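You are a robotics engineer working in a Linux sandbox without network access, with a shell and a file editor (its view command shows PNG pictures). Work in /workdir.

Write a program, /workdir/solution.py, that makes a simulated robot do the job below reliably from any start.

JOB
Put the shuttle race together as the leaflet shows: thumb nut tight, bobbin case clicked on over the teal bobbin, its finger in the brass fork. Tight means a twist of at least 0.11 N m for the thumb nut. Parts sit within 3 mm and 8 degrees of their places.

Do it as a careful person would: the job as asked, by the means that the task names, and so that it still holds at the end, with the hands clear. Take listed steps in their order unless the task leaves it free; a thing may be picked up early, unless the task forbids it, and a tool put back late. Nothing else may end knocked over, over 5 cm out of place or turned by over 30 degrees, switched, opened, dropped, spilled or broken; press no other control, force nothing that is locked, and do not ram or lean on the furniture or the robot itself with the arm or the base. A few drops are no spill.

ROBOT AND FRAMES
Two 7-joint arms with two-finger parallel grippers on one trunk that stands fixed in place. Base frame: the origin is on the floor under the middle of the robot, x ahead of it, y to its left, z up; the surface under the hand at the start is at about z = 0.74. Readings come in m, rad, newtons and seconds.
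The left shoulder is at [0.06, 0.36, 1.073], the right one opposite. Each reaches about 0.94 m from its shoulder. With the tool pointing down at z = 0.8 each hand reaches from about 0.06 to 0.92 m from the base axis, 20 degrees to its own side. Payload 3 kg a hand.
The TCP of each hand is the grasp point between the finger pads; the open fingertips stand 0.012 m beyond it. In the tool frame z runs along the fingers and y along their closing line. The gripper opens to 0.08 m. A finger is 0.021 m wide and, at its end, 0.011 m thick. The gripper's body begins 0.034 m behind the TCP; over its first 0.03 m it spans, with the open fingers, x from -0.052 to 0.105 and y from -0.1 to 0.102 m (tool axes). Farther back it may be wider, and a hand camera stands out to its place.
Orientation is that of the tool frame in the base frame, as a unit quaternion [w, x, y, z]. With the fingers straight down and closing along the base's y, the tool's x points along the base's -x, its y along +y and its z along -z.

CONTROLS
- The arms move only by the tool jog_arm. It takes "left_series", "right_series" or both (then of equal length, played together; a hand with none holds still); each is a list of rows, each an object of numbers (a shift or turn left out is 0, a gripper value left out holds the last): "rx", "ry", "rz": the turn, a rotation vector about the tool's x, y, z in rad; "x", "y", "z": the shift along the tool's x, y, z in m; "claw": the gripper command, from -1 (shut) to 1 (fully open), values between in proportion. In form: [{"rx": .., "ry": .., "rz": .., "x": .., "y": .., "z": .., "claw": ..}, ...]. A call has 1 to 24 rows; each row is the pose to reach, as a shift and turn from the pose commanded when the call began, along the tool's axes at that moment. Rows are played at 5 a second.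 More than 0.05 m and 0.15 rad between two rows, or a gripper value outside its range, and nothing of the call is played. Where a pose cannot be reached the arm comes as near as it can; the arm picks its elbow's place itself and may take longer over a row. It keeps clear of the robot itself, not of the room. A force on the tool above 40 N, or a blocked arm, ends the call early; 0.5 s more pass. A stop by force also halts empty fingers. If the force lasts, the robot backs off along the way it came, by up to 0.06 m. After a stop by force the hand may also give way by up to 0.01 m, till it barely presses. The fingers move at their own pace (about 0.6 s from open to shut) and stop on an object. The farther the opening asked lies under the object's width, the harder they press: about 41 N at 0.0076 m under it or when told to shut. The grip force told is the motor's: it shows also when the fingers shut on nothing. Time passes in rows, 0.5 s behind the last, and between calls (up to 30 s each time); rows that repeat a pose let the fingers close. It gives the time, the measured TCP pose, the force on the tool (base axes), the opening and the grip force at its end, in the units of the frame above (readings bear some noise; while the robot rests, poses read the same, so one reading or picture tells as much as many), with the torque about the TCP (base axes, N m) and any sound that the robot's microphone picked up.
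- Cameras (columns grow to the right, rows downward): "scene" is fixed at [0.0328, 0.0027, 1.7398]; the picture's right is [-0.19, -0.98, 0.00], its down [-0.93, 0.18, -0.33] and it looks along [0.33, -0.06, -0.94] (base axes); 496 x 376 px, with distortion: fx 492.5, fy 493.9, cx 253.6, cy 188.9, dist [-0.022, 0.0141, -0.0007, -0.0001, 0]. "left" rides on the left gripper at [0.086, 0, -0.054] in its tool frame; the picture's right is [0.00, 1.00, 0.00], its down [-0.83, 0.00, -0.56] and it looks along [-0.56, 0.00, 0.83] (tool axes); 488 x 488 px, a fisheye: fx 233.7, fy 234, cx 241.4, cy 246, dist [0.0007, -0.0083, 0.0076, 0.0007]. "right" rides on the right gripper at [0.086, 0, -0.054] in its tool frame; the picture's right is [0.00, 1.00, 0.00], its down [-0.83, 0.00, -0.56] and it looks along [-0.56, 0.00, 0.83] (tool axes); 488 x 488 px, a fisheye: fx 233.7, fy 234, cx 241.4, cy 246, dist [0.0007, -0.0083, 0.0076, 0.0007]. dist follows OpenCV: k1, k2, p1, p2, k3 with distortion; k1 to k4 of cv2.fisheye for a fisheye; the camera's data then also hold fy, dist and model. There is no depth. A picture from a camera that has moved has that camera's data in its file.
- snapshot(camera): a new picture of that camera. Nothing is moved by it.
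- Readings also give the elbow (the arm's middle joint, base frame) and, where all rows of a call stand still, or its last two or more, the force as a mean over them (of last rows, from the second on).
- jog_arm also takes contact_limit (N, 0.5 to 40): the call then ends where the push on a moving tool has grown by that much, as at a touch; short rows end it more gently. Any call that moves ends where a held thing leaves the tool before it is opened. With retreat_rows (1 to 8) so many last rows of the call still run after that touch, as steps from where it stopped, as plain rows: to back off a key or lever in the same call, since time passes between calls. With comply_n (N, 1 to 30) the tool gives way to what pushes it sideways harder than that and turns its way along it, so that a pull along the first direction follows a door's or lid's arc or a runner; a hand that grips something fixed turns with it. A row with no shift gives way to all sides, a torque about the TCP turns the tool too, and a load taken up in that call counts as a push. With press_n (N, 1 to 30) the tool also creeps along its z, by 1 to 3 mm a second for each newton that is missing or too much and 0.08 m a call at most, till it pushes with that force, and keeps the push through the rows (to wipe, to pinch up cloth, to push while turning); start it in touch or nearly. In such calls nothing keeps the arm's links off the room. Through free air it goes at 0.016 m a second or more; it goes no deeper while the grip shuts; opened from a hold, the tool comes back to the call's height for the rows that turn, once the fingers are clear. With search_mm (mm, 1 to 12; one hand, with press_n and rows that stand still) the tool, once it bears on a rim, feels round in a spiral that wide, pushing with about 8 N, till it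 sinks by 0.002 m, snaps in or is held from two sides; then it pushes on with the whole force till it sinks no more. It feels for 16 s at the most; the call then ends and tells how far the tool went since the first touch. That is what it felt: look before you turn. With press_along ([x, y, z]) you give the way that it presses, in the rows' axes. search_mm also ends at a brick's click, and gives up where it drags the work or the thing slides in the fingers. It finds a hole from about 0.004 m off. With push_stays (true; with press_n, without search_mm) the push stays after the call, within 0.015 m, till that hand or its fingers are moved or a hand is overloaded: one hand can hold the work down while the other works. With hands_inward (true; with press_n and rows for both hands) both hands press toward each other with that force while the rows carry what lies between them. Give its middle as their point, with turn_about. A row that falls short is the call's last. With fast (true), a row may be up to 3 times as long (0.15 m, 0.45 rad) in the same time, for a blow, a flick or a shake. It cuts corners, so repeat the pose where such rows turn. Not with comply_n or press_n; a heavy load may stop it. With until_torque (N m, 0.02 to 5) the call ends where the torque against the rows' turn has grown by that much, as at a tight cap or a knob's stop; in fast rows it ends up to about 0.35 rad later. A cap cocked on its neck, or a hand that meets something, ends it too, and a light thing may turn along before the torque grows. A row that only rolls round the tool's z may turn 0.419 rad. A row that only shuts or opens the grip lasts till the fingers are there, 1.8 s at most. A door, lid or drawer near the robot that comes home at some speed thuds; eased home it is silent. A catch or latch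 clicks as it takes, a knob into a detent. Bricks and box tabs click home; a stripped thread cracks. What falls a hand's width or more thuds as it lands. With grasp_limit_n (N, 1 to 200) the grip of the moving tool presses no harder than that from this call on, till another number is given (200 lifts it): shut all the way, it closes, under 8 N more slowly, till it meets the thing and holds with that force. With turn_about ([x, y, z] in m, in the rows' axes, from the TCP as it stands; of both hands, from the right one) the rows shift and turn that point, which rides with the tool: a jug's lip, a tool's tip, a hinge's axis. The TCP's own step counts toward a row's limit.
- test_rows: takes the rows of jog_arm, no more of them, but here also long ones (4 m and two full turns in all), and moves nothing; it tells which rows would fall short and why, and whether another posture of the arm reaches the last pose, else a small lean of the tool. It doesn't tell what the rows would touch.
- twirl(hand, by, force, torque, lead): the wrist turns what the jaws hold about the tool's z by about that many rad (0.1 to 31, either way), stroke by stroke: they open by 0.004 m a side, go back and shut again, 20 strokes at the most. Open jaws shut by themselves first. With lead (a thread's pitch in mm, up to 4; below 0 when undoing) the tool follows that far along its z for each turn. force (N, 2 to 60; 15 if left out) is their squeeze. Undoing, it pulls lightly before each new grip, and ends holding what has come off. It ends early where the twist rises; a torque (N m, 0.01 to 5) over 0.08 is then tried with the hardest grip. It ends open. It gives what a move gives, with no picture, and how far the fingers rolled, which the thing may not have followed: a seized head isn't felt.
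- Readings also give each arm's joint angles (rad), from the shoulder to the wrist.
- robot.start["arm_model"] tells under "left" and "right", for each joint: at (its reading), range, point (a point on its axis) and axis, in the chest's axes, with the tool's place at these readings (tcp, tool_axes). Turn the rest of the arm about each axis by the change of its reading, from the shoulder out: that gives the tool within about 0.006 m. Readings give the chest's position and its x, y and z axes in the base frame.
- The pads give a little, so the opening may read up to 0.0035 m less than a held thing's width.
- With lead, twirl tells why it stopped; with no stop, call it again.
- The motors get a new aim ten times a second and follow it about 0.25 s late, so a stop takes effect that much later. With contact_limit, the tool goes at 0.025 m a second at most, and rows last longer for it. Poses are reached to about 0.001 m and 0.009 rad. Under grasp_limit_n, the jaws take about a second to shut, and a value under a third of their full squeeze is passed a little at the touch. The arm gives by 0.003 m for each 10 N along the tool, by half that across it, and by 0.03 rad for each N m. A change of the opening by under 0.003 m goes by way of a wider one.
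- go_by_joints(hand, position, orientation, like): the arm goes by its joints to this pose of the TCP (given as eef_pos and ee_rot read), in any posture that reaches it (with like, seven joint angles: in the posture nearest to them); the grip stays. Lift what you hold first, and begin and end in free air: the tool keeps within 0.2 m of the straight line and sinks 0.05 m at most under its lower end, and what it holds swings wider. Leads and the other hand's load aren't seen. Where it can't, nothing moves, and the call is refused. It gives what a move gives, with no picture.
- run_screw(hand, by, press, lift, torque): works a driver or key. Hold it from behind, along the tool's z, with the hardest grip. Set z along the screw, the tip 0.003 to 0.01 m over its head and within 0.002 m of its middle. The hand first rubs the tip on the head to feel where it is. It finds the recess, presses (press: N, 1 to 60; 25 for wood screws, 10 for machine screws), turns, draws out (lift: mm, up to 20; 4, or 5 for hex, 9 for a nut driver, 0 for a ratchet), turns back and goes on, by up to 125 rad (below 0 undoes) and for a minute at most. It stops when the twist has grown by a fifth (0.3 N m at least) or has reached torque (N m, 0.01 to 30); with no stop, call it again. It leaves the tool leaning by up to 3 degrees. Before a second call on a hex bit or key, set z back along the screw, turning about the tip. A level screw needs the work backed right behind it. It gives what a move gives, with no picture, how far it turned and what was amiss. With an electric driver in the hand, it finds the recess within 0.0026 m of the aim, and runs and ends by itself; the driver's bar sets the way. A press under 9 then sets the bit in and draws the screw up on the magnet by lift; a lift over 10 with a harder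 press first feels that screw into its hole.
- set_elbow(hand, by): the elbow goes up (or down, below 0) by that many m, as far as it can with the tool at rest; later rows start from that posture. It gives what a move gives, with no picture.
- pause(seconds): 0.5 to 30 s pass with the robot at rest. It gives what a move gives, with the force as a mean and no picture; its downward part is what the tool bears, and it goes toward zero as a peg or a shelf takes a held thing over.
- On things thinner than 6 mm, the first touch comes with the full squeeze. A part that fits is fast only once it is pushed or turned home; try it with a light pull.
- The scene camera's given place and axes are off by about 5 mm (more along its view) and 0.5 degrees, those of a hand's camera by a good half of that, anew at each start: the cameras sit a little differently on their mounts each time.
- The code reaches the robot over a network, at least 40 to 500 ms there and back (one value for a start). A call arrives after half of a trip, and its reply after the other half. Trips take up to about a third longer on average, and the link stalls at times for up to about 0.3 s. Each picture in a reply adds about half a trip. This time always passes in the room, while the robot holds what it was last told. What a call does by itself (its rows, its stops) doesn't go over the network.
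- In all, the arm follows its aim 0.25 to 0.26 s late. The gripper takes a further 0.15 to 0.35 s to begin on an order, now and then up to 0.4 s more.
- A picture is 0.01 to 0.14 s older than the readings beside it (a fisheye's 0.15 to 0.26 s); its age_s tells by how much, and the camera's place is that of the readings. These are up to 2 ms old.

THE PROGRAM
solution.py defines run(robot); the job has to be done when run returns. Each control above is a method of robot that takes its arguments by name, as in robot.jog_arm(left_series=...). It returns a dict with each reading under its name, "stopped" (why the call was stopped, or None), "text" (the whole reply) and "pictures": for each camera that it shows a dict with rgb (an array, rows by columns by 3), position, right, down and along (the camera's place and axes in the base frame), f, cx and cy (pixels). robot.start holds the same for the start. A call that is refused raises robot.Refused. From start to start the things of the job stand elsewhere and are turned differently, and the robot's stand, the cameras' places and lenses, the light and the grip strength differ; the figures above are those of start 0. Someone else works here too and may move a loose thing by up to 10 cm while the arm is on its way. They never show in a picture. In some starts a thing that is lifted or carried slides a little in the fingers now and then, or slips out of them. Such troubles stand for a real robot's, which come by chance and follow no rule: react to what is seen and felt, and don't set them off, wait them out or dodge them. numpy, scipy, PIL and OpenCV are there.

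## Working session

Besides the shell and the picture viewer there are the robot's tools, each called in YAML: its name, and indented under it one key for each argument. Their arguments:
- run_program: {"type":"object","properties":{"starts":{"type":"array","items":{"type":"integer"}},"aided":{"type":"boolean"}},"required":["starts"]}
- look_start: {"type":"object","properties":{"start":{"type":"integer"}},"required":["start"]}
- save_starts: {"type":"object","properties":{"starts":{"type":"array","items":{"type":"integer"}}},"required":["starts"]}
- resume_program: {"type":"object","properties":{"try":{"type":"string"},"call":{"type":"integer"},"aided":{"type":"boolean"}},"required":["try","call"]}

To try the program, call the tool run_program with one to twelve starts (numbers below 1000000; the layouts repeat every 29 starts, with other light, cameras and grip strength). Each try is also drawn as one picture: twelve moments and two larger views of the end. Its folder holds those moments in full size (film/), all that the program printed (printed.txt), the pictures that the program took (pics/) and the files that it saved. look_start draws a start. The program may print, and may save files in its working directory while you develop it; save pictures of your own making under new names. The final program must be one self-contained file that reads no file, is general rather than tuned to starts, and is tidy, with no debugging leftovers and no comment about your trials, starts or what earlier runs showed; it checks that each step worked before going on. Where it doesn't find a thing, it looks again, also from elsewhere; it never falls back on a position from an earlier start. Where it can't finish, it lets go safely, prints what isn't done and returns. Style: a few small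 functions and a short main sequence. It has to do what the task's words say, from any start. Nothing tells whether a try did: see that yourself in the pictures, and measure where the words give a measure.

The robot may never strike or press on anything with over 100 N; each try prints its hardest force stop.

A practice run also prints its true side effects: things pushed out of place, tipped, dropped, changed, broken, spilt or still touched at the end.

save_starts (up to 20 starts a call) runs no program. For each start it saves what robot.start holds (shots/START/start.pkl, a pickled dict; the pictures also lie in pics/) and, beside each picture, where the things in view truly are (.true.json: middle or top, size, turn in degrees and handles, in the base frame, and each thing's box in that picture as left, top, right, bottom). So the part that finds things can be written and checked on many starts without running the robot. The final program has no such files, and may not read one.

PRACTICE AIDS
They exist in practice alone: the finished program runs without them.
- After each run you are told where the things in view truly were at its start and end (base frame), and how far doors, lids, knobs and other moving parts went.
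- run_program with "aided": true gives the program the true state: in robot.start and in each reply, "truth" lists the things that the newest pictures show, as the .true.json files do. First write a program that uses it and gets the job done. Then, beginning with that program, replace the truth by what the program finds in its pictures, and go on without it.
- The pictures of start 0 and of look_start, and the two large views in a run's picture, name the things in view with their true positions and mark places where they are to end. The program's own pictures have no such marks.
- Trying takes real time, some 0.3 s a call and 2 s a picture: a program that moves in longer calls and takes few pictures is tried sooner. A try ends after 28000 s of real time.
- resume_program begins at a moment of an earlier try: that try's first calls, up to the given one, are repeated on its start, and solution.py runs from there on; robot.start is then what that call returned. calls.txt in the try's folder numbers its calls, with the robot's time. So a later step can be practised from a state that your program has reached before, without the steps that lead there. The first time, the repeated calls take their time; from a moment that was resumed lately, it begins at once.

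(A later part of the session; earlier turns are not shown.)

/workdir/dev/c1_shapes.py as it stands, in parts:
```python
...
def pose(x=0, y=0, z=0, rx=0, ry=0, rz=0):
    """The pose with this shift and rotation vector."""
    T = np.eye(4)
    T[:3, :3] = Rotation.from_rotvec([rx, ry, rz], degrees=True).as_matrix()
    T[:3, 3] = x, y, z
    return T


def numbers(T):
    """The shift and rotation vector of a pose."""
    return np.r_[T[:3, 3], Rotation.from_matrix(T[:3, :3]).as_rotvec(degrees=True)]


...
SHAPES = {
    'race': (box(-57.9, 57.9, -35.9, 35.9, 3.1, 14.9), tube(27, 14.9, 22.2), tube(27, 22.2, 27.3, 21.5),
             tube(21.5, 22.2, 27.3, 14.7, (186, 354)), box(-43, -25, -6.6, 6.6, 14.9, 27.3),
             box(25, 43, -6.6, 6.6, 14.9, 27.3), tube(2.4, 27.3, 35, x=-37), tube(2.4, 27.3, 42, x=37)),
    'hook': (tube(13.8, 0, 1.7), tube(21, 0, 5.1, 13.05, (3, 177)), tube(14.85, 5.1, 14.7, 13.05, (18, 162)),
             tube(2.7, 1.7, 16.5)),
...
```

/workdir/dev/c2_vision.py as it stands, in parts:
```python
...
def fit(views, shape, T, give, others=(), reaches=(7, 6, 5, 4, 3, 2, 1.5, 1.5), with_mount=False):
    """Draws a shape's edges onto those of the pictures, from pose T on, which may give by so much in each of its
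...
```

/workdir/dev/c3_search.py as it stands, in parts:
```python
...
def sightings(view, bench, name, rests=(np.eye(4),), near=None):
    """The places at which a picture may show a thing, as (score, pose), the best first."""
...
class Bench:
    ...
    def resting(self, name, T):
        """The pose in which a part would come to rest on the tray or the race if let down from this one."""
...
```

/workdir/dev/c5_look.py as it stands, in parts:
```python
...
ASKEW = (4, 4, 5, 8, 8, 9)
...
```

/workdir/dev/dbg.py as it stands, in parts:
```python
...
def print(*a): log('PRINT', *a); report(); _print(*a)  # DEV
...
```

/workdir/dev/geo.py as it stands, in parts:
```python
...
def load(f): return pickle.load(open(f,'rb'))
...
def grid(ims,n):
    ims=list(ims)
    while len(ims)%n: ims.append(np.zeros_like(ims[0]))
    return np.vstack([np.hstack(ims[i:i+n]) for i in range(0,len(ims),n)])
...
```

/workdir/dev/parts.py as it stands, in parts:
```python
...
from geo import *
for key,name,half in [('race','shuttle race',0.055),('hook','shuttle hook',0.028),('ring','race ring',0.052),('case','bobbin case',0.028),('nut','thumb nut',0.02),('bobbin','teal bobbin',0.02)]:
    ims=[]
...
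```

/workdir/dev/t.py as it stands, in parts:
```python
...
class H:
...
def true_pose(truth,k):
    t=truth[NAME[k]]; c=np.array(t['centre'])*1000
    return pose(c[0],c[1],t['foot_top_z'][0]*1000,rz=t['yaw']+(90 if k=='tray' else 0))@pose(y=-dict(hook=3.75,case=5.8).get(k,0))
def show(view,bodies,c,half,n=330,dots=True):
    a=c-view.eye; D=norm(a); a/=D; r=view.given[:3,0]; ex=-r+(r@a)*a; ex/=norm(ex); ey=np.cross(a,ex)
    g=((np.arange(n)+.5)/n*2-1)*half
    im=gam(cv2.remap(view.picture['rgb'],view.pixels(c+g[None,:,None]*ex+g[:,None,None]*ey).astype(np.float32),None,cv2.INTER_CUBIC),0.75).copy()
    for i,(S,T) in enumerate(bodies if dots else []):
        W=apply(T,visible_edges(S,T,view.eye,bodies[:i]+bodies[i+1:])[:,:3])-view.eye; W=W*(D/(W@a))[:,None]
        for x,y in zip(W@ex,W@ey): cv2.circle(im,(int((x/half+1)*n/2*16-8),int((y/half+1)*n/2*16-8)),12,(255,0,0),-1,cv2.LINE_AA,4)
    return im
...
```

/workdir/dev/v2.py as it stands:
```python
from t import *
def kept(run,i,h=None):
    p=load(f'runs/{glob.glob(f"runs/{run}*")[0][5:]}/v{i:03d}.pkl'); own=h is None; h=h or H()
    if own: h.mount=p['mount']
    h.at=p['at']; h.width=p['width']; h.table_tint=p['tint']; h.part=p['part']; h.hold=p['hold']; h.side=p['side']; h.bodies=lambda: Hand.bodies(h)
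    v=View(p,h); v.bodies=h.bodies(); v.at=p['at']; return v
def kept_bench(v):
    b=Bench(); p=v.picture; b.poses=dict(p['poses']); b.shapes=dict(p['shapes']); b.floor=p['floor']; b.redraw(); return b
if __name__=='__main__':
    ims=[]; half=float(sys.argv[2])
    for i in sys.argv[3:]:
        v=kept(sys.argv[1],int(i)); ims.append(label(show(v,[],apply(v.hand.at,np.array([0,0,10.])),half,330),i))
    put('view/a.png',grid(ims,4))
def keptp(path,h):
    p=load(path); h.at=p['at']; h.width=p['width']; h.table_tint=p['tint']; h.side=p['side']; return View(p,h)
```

View /workdir/runs/039_start2/film.png

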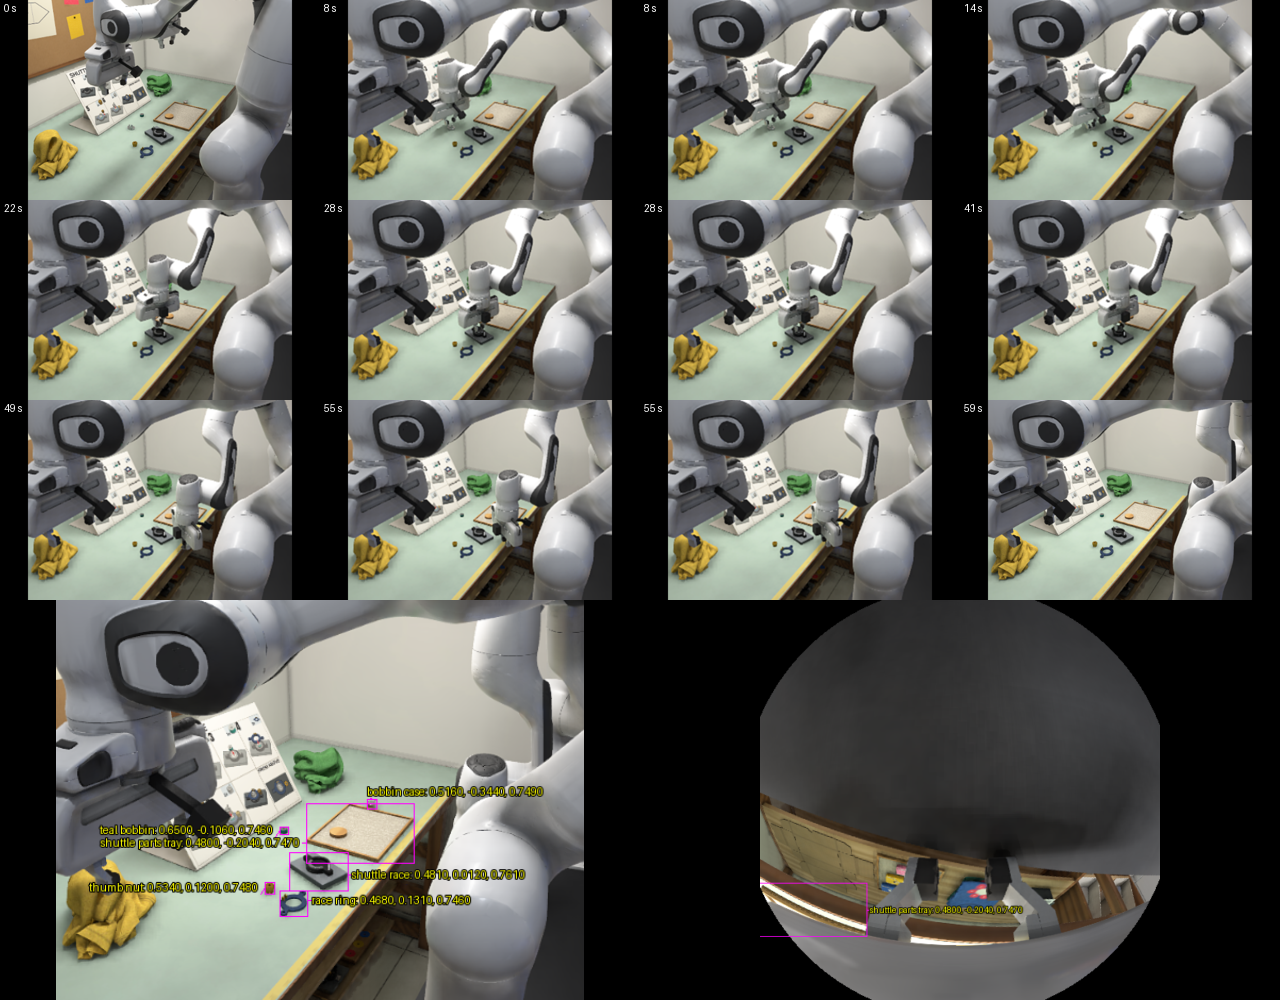

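```bash
cd /workdir && cat > dev/t19.py <<'E'
from v2 import *
h=H(); h.mount=load('runs/030_start93/v045.pkl')['mount']
vs=[kept('030_start93',i,h) for i in (45,46)]; b=kept_bench(vs[0]); b.open[:]=1
tr=vs[1].picture['truth']; print(tr['race ring']); R=true_pose(tr,'ring')
print(numbers(inv(b.poses['tray'])@R))
ims=[]
S=sightings(vs[0],b,'ring',near=R); print([(round(s,2),numbers(inv(R)@T).round(1)) for s,T in S])
for T in (S[0][1],):
    print('rest',numbers(inv(R)@b.resting('ring',T)))
    for v in vs: ims.append(show(v,[],R[:3,3],60,330)); 
    for v in vs: ims.append(show(v,[(SHAPES['ring'],T)],R[:3,3],60,330))
for z in 0,2,4,6:
    T,s=fit(vs,SHAPES['ring'],pose(z=z)@R,ASKEW); print(z,s,numbers(inv(R)@T))
put('view/a.png',grid(ims,4))
E
python3 dev/t19.py
```

```text
{'name': 'race ring', 'centre': [0.533, -0.245, 0.76], 'size': [0.088, 0.054, 0.013], 'yaw': -46.0, 'tilt': 4, 'foot_top_z': [0.75, 0.77]}
[-118.21  -15.22   10.1     0.     -0.    134.07]
[(np.float32(0.38), array([   5.5,   -2.2,  -10.1,   -0. ,   -0. , -175.3]))]
rest [   5.22   -2.47   -3.55  -11.95  -11.29 -174.58]
0 0.6227638963220681 [-0.04 -0.33  4.24  1.22  3.99  0.31]
2 0.6212438329331661 [-0.04 -0.33  4.25  1.2   4.    0.32]
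4 0.6238226123077915 [-0.04 -0.33  4.26  1.2   4.01  0.32]
6 0.6236504407416161 [-0.04 -0.33  4.25  1.22  4.    0.33]
```

View /workdir/view/a.png

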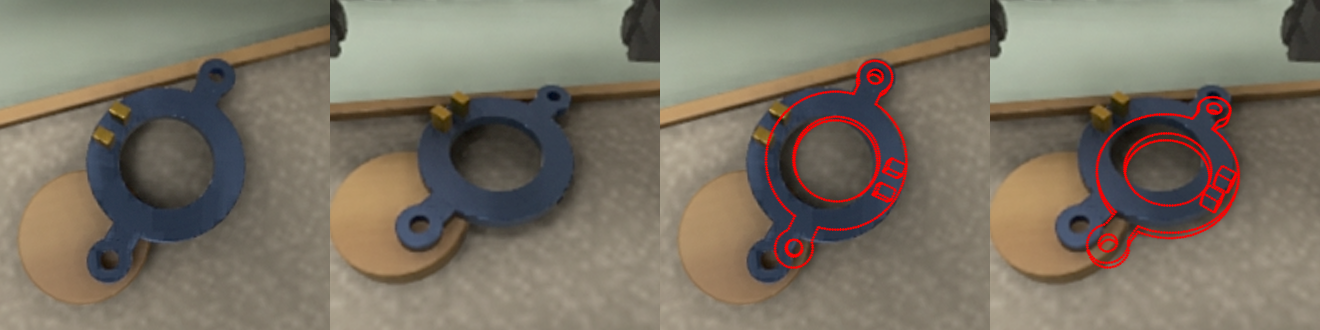

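```bash
cd /workdir && grep -h "tray" runs/030_start93/log.txt | sed 's/array//g; s/  */ /g' | cut -c1-150 | head -30; for r in runs/030*; do echo -n "$r: "; grep -h "follow tray" $r/log.txt | awk '{print $6}' | tr '\n' ' '; echo; done
```

```text
[8 c31 41s] tray 0.5 [ 5.5 -2.9 -0. 0.1 0. 0. ]
[13 c50 104s] follow tray 0.8 [-0.22 1.61 -0.49] [ 5.3 -1.3 -0. -0.4 0. 0. ]
[13 c54 112s] tray 0.44 [ -55.6 -0.1 -0.1 -180. 0. 0. ]
[16 c66 151s] follow tray 0.35 [-0.54 -0.1 -0.09] [-55.1 0. -0.1 179.9 0. 0. ]
[18 c78 169s] follow tray 0.38 [0.78 0.16 0.04] [-55.9 -0.1 -0.1 179.9 0. 0. ]
[19 c82 175s] follow tray 0.43 [ 3.47 -0.01 0.02] [-59.4 -0.1 -0.1 180. 0. 0. ]
[20 c86 181s] follow tray 0.19 [ 0.49 -0.12 0.13] [ -59.9 0. -0.1 -179.9 0. 0. ]
[21 c89 185s] follow tray 0.37 [ 0.27 -0.46 -0.13] [-59.6 0.3 -0.1 179.8 0. 0. ]
[22 c93 193s] follow tray 0.47 [0.48 0.17 0.15] [-60.1 0.2 -0.1 180. 0. 0. ]
[23 c96 197s] follow tray 0.45 [ 0.07 0.05 -0.01] [-60.2 0.1 -0.1 180. 0. 0. ]
[24 c100 203s] follow tray 0.37 [-0.21 -0.03 0.01] [-60. 0.2 -0.1 180. 0. 0. ]
[26 c113 223s] follow tray 0.33 [ 0.4 0.08 -0.02] [-60.4 0.1 -0.1 180. 0. 0. ]
[27 c117 229s] follow tray 0.44 [-0.23 0.38 -0.04] [-60.2 -0.3 -0.1 179.9 0. 0. ]
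[28 c121 235s] follow tray 0.22 [ 0.15 -0.4 0.5 ] [ -60.3 0.1 -0.1 -179.6 0. 0. ]
[29 c125 240s] follow tray 0.37 [-0.2 -0.39 -0.03] [-60. 0.1 -0.1 179.9 0. 0. ]
[30 c128 247s] follow tray 0.49 [0.54 0.43 0.1 ] [ -60.5 -0.3 -0.1 -180. 0. 0. ]
[31 c131 251s] follow tray 0.26 [-0.6 -0.63 -0.07] [-59.9 0.3 -0.1 179.9 0. 0. ]
[32 c135 257s] follow tray 0.26 [ 0.33 0.36 -0.01] [-60.2 -0.1 -0.1 179.9 0. 0. ]
[45 c200 358s] follow tray 0.17 [0.12 0.34 0.4 ] [ -60.3 -0.4 -0.1 -179.7 0. 0. ]
[46 c204 363s] follow tray 0.38 [-0.36 -0.2 0.01] [-59.9 0.1 -0.1 179.9 0. 0. ]
[47 c207 369s] follow tray 0.41 [1.39 0.1 0.05] [-61.2 0. -0.1 180. 0. 0. ]
[56 c243 422s] follow tray 0.21 [ 0.36 -0.14 -0.25] [-61.6 0.2 -0.1 179.7 0. 0. ]
[57 c247 427s] follow tray 0.32 [0.4 0.12 0.05] [ -61.6 -0.1 -0.1 -180. 0. 0. ]
[66 c281 480s] follow tray 0.22 [ 0.17 -0.24 -0.17] [-61.8 0.1 -0.1 179.9 0. 0. ]
[67 c285 486s] follow tray 0.34 [-0.11 -0.23 -0.12] [-61.5 0.1 -0.1 179.9 0. 0. ]
runs/030_start100: 0.49 0.42 0.57 0.61 0.37 0.44 0.44 0.35 0.39 0.33 0.46 0.69 0.61 
runs/030_start101: 
runs/030_start106: 0.6 0.67 0.67 0.65 0.66 0.58 0.56 0.59 0.69 0.69 0.53 0.69 0.68 
runs/030_start110: 0.55 0.67 0.42 0.49 0.49 0.78 0.59 0.52 0.48 0.63 0.56 0.55 0.7 0.72 
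runs/030_start115: 
runs/030_start87: 0.59 0.66 0.5 0.59 0.52 
runs/030_start90: 0.29 0.56 0.6 0.49 0.38 0.4 0.57 0.52 0.38 0.53 0.52 0.52 0.61 0.57 0.57 0.54 0.65 0.58 
runs/030_start91: 
runs/030_start93: 0.8 0.35 0.38 0.43 0.19 0.37 0.47 0.45 0.37 0.33 0.44 0.22 0.37 0.49 0.26 0.26 0.17 0.38 0.41 0.21 0.32 0.22 0.34 
runs/030_start94: 0.53 0.5 0.33 0.38 0.49 0.49 
runs/030_start95: 0.62 0.5 0.63 0.66 0.57 0.55 
runs/030_start99: 
```

```bash
cd /workdir && for s in 87 90 95 100 106 110; do echo == $s; grep -h "stroke" runs/030_start$s/log.txt | sed 's/array//g; s/  */ /g' | cut -c1-150 | tail -6; grep -h "follow race" runs/030_start$s/log.txt | sed 's/array//g; s/  */ /g' | awk '{print $1,$6,$7,$8,$9,$10,$11}' | awk -F'[][]' '{print}' | tail -0; done; grep -h -A6 "stroke" runs/030_start100/log.txt | grep -v stroke | head -4 | cut -c1-150
```

```text
== 87
[39 c203 390s] stroke 240.06 False 18.8 23.8 [0.01, 0.04, -0.02] [ 1.05 0.68 22.3 ]
[39 c208 401s] stroke 239.98 False 19.0 19.9 [0.01, 0.03, -0.01] [ 1.44 1.38 22.7 ]
[39 c213 411s] stroke 240.04 False 18.5 20.4 [0.01, 0.0, 0.01] [ 1.05 1.18 21.9 ]
[39 c218 422s] stroke 240.18 False 18.9 20.0 [-0.05, 0.02, 0.01] [ 1.05 0.98 21.5 ]
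[39 c223 433s] stroke 240.13 False 18.5 20.3 [0.07, -0.05, 0.04] [ 1.24 1.48 20.7 ]
[39 c228 442s] stroke 45.45 True 18.6 20.2 [-0.02, 0.02, 0.08] [ 1.04 1.48 21.3 ]
== 90
[49 c265 578s] stroke 239.93 False 18.5 20.6 [-0.01, 0.01, -0.02] [ 0.3 -0.03 21.4 ]
[49 c270 590s] stroke 240.19 False 18.4 20.8 [-0.03, -0.01, 0.02] [ 0.36 -0.1 20.8 ]
[49 c275 603s] stroke 239.74 False 18.7 20.8 [0.0, 0.01, -0.04] [ 0.02 -0.01 19.9 ]
[49 c280 613s] stroke 12.26 True 18.7 21.5 [0.0, -0.04, 0.11] [-0.55 0.03 20.8 ]
[49 c284 620s] stroke 10.74 True 18.9 20.7 [-0.07, -0.04, 0.1] [-0.48 -0.04 19.5 ]
[49 c288 627s] stroke 12.7 True 18.8 20.1 [-0.08, 0.02, 0.12] [-0.91 -0.01 19.4 ]
== 95
[54 c298 570s] stroke 240.13 False 19.0 21.6 [-0.02, 0.01, -0.03] [-0.43 2.24 23.3 ]
[54 c303 582s] stroke 240.17 False 18.5 20.7 [-0.04, -0.01, -0.01] [-0.18 2.5 23.1 ]
[54 c308 594s] stroke 240.12 False 18.8 20.7 [0.02, -0.01, 0.02] [ 0.46 2.7 22.6 ]
[54 c313 606s] stroke 240.14 False 18.7 20.4 [0.01, -0.02, 0.0] [-0.23 2.2 22. ]
[54 c318 618s] stroke 240.41 False 18.6 20.2 [0.05, 0.0, 0.02] [-0.2 2.4 21.9]
[54 c323 628s] stroke 43.22 True 18.7 21.5 [-0.05, 0.05, 0.08] [ 0.3 2.93 21.5 ]
== 100
[40 c215 434s] stroke 240.28 False 18.7 20.3 [0.0, -0.01, 0.01] [ 0.07 -0.15 21.2 ]
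[40 c220 445s] stroke 240.41 False 18.6 20.3 [-0.02, 0.0, -0.03] [ 0.48 -0.11 20.8 ]
[40 c225 457s] stroke 240.28 False 18.6 20.3 [-0.02, 0.02, 0.01] [-0.01 -0.04 19.9 ]
[40 c230 466s] stroke 24.35 True 18.4 20.4 [-0.08, -0.01, 0.03] [ 0.66 0.36 20.5 ]
[40 c235 472s] stroke 29.02 True 18.6 20.4 [-0.07, 0.0, 0.07] [ 0.16 -0.27 20.1 ]
[40 c240 479s] stroke 32.16 True 18.7 20.4 [-0.04, 0.0, 0.1] [ 0.27 -0.18 19.8 ]
== 106
[49 c273 586s] stroke 239.99 False 18.9 22.1 [-0.01, -0.04, 0.0] [ 1.19 -0.15 21.8 ]
[49 c278 597s] stroke 240.11 False 18.4 22.2 [0.0, -0.07, -0.01] [ 0.69 -0.16 20.2 ]
[49 c283 609s] stroke 239.98 False 18.7 20.8 [-0.08, 0.1, 0.07] [ 0.99 0.05 20.5 ]
[49 c288 618s] stroke 17.76 True 18.9 22.3 [0.0, -0.02, 0.0] [ 1.58 0.56 20.1 ]
[49 c292 624s] stroke 24.97 True 18.7 21.5 [-0.05, -0.02, 0.14] [ 0.2 -0.37 20.1 ]
[49 c297 632s] stroke 25.33 True 18.6 22.1 [-0.06, 0.06, -0.02] [ 0.58 0.54 19.8 ]
== 110
[63 c348 570s] stroke 239.99 False 18.5 20.2 [-0.02, -0.01, 0.0] [ 0.04 -0.04 21.2 ]
[63 c353 580s] stroke 240.22 False 18.5 20.6 [-0.05, 0.0, 0.03] [ 1.48 -2.92 22.1 ]
[63 c358 591s] stroke 239.86 False 18.7 19.8 [0.04, -0.05, 0.0] [ 1.11 -1.98 20. ]
[63 c363 601s] stroke 240.11 False 18.9 20.1 [0.04, -0.04, 0.02] [ 0.96 -2.69 20.3 ]
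[63 c368 612s] stroke 240.04 False 18.8 20.5 [0.03, -0.04, 0.04] [ 0.91 -1.74 19.7 ]
[63 c373 620s] stroke 21.81 True 18.7 20.2 [-0.1, -0.05, 0.02] [-1.74 -0.73 19. ]
[41 c246 488s]    follow tray 0.35 [-1.28  0.13  0.06] [ 4.7 -0.  -0.1  0.   0.   0. ]
[42 c249 492s]    follow tray 0.39 [-0.91  0.19  0.06] [ 3.8  0.2 -0.1  0.1  0.   0. ]
[42 c249 492s] inspect case [(0.43, 0), (0.3, 178)] [ 0.1  0.8 -0.9  0.7  0.   0. ]
[42 c249 492s] inspect case [(0.43, 0), (0.31, 177), (0.3, 178), (0.2, 91), (0.15, 90)] [ 0.1  0.8 -0.9  0.7  0.   0. ]
```

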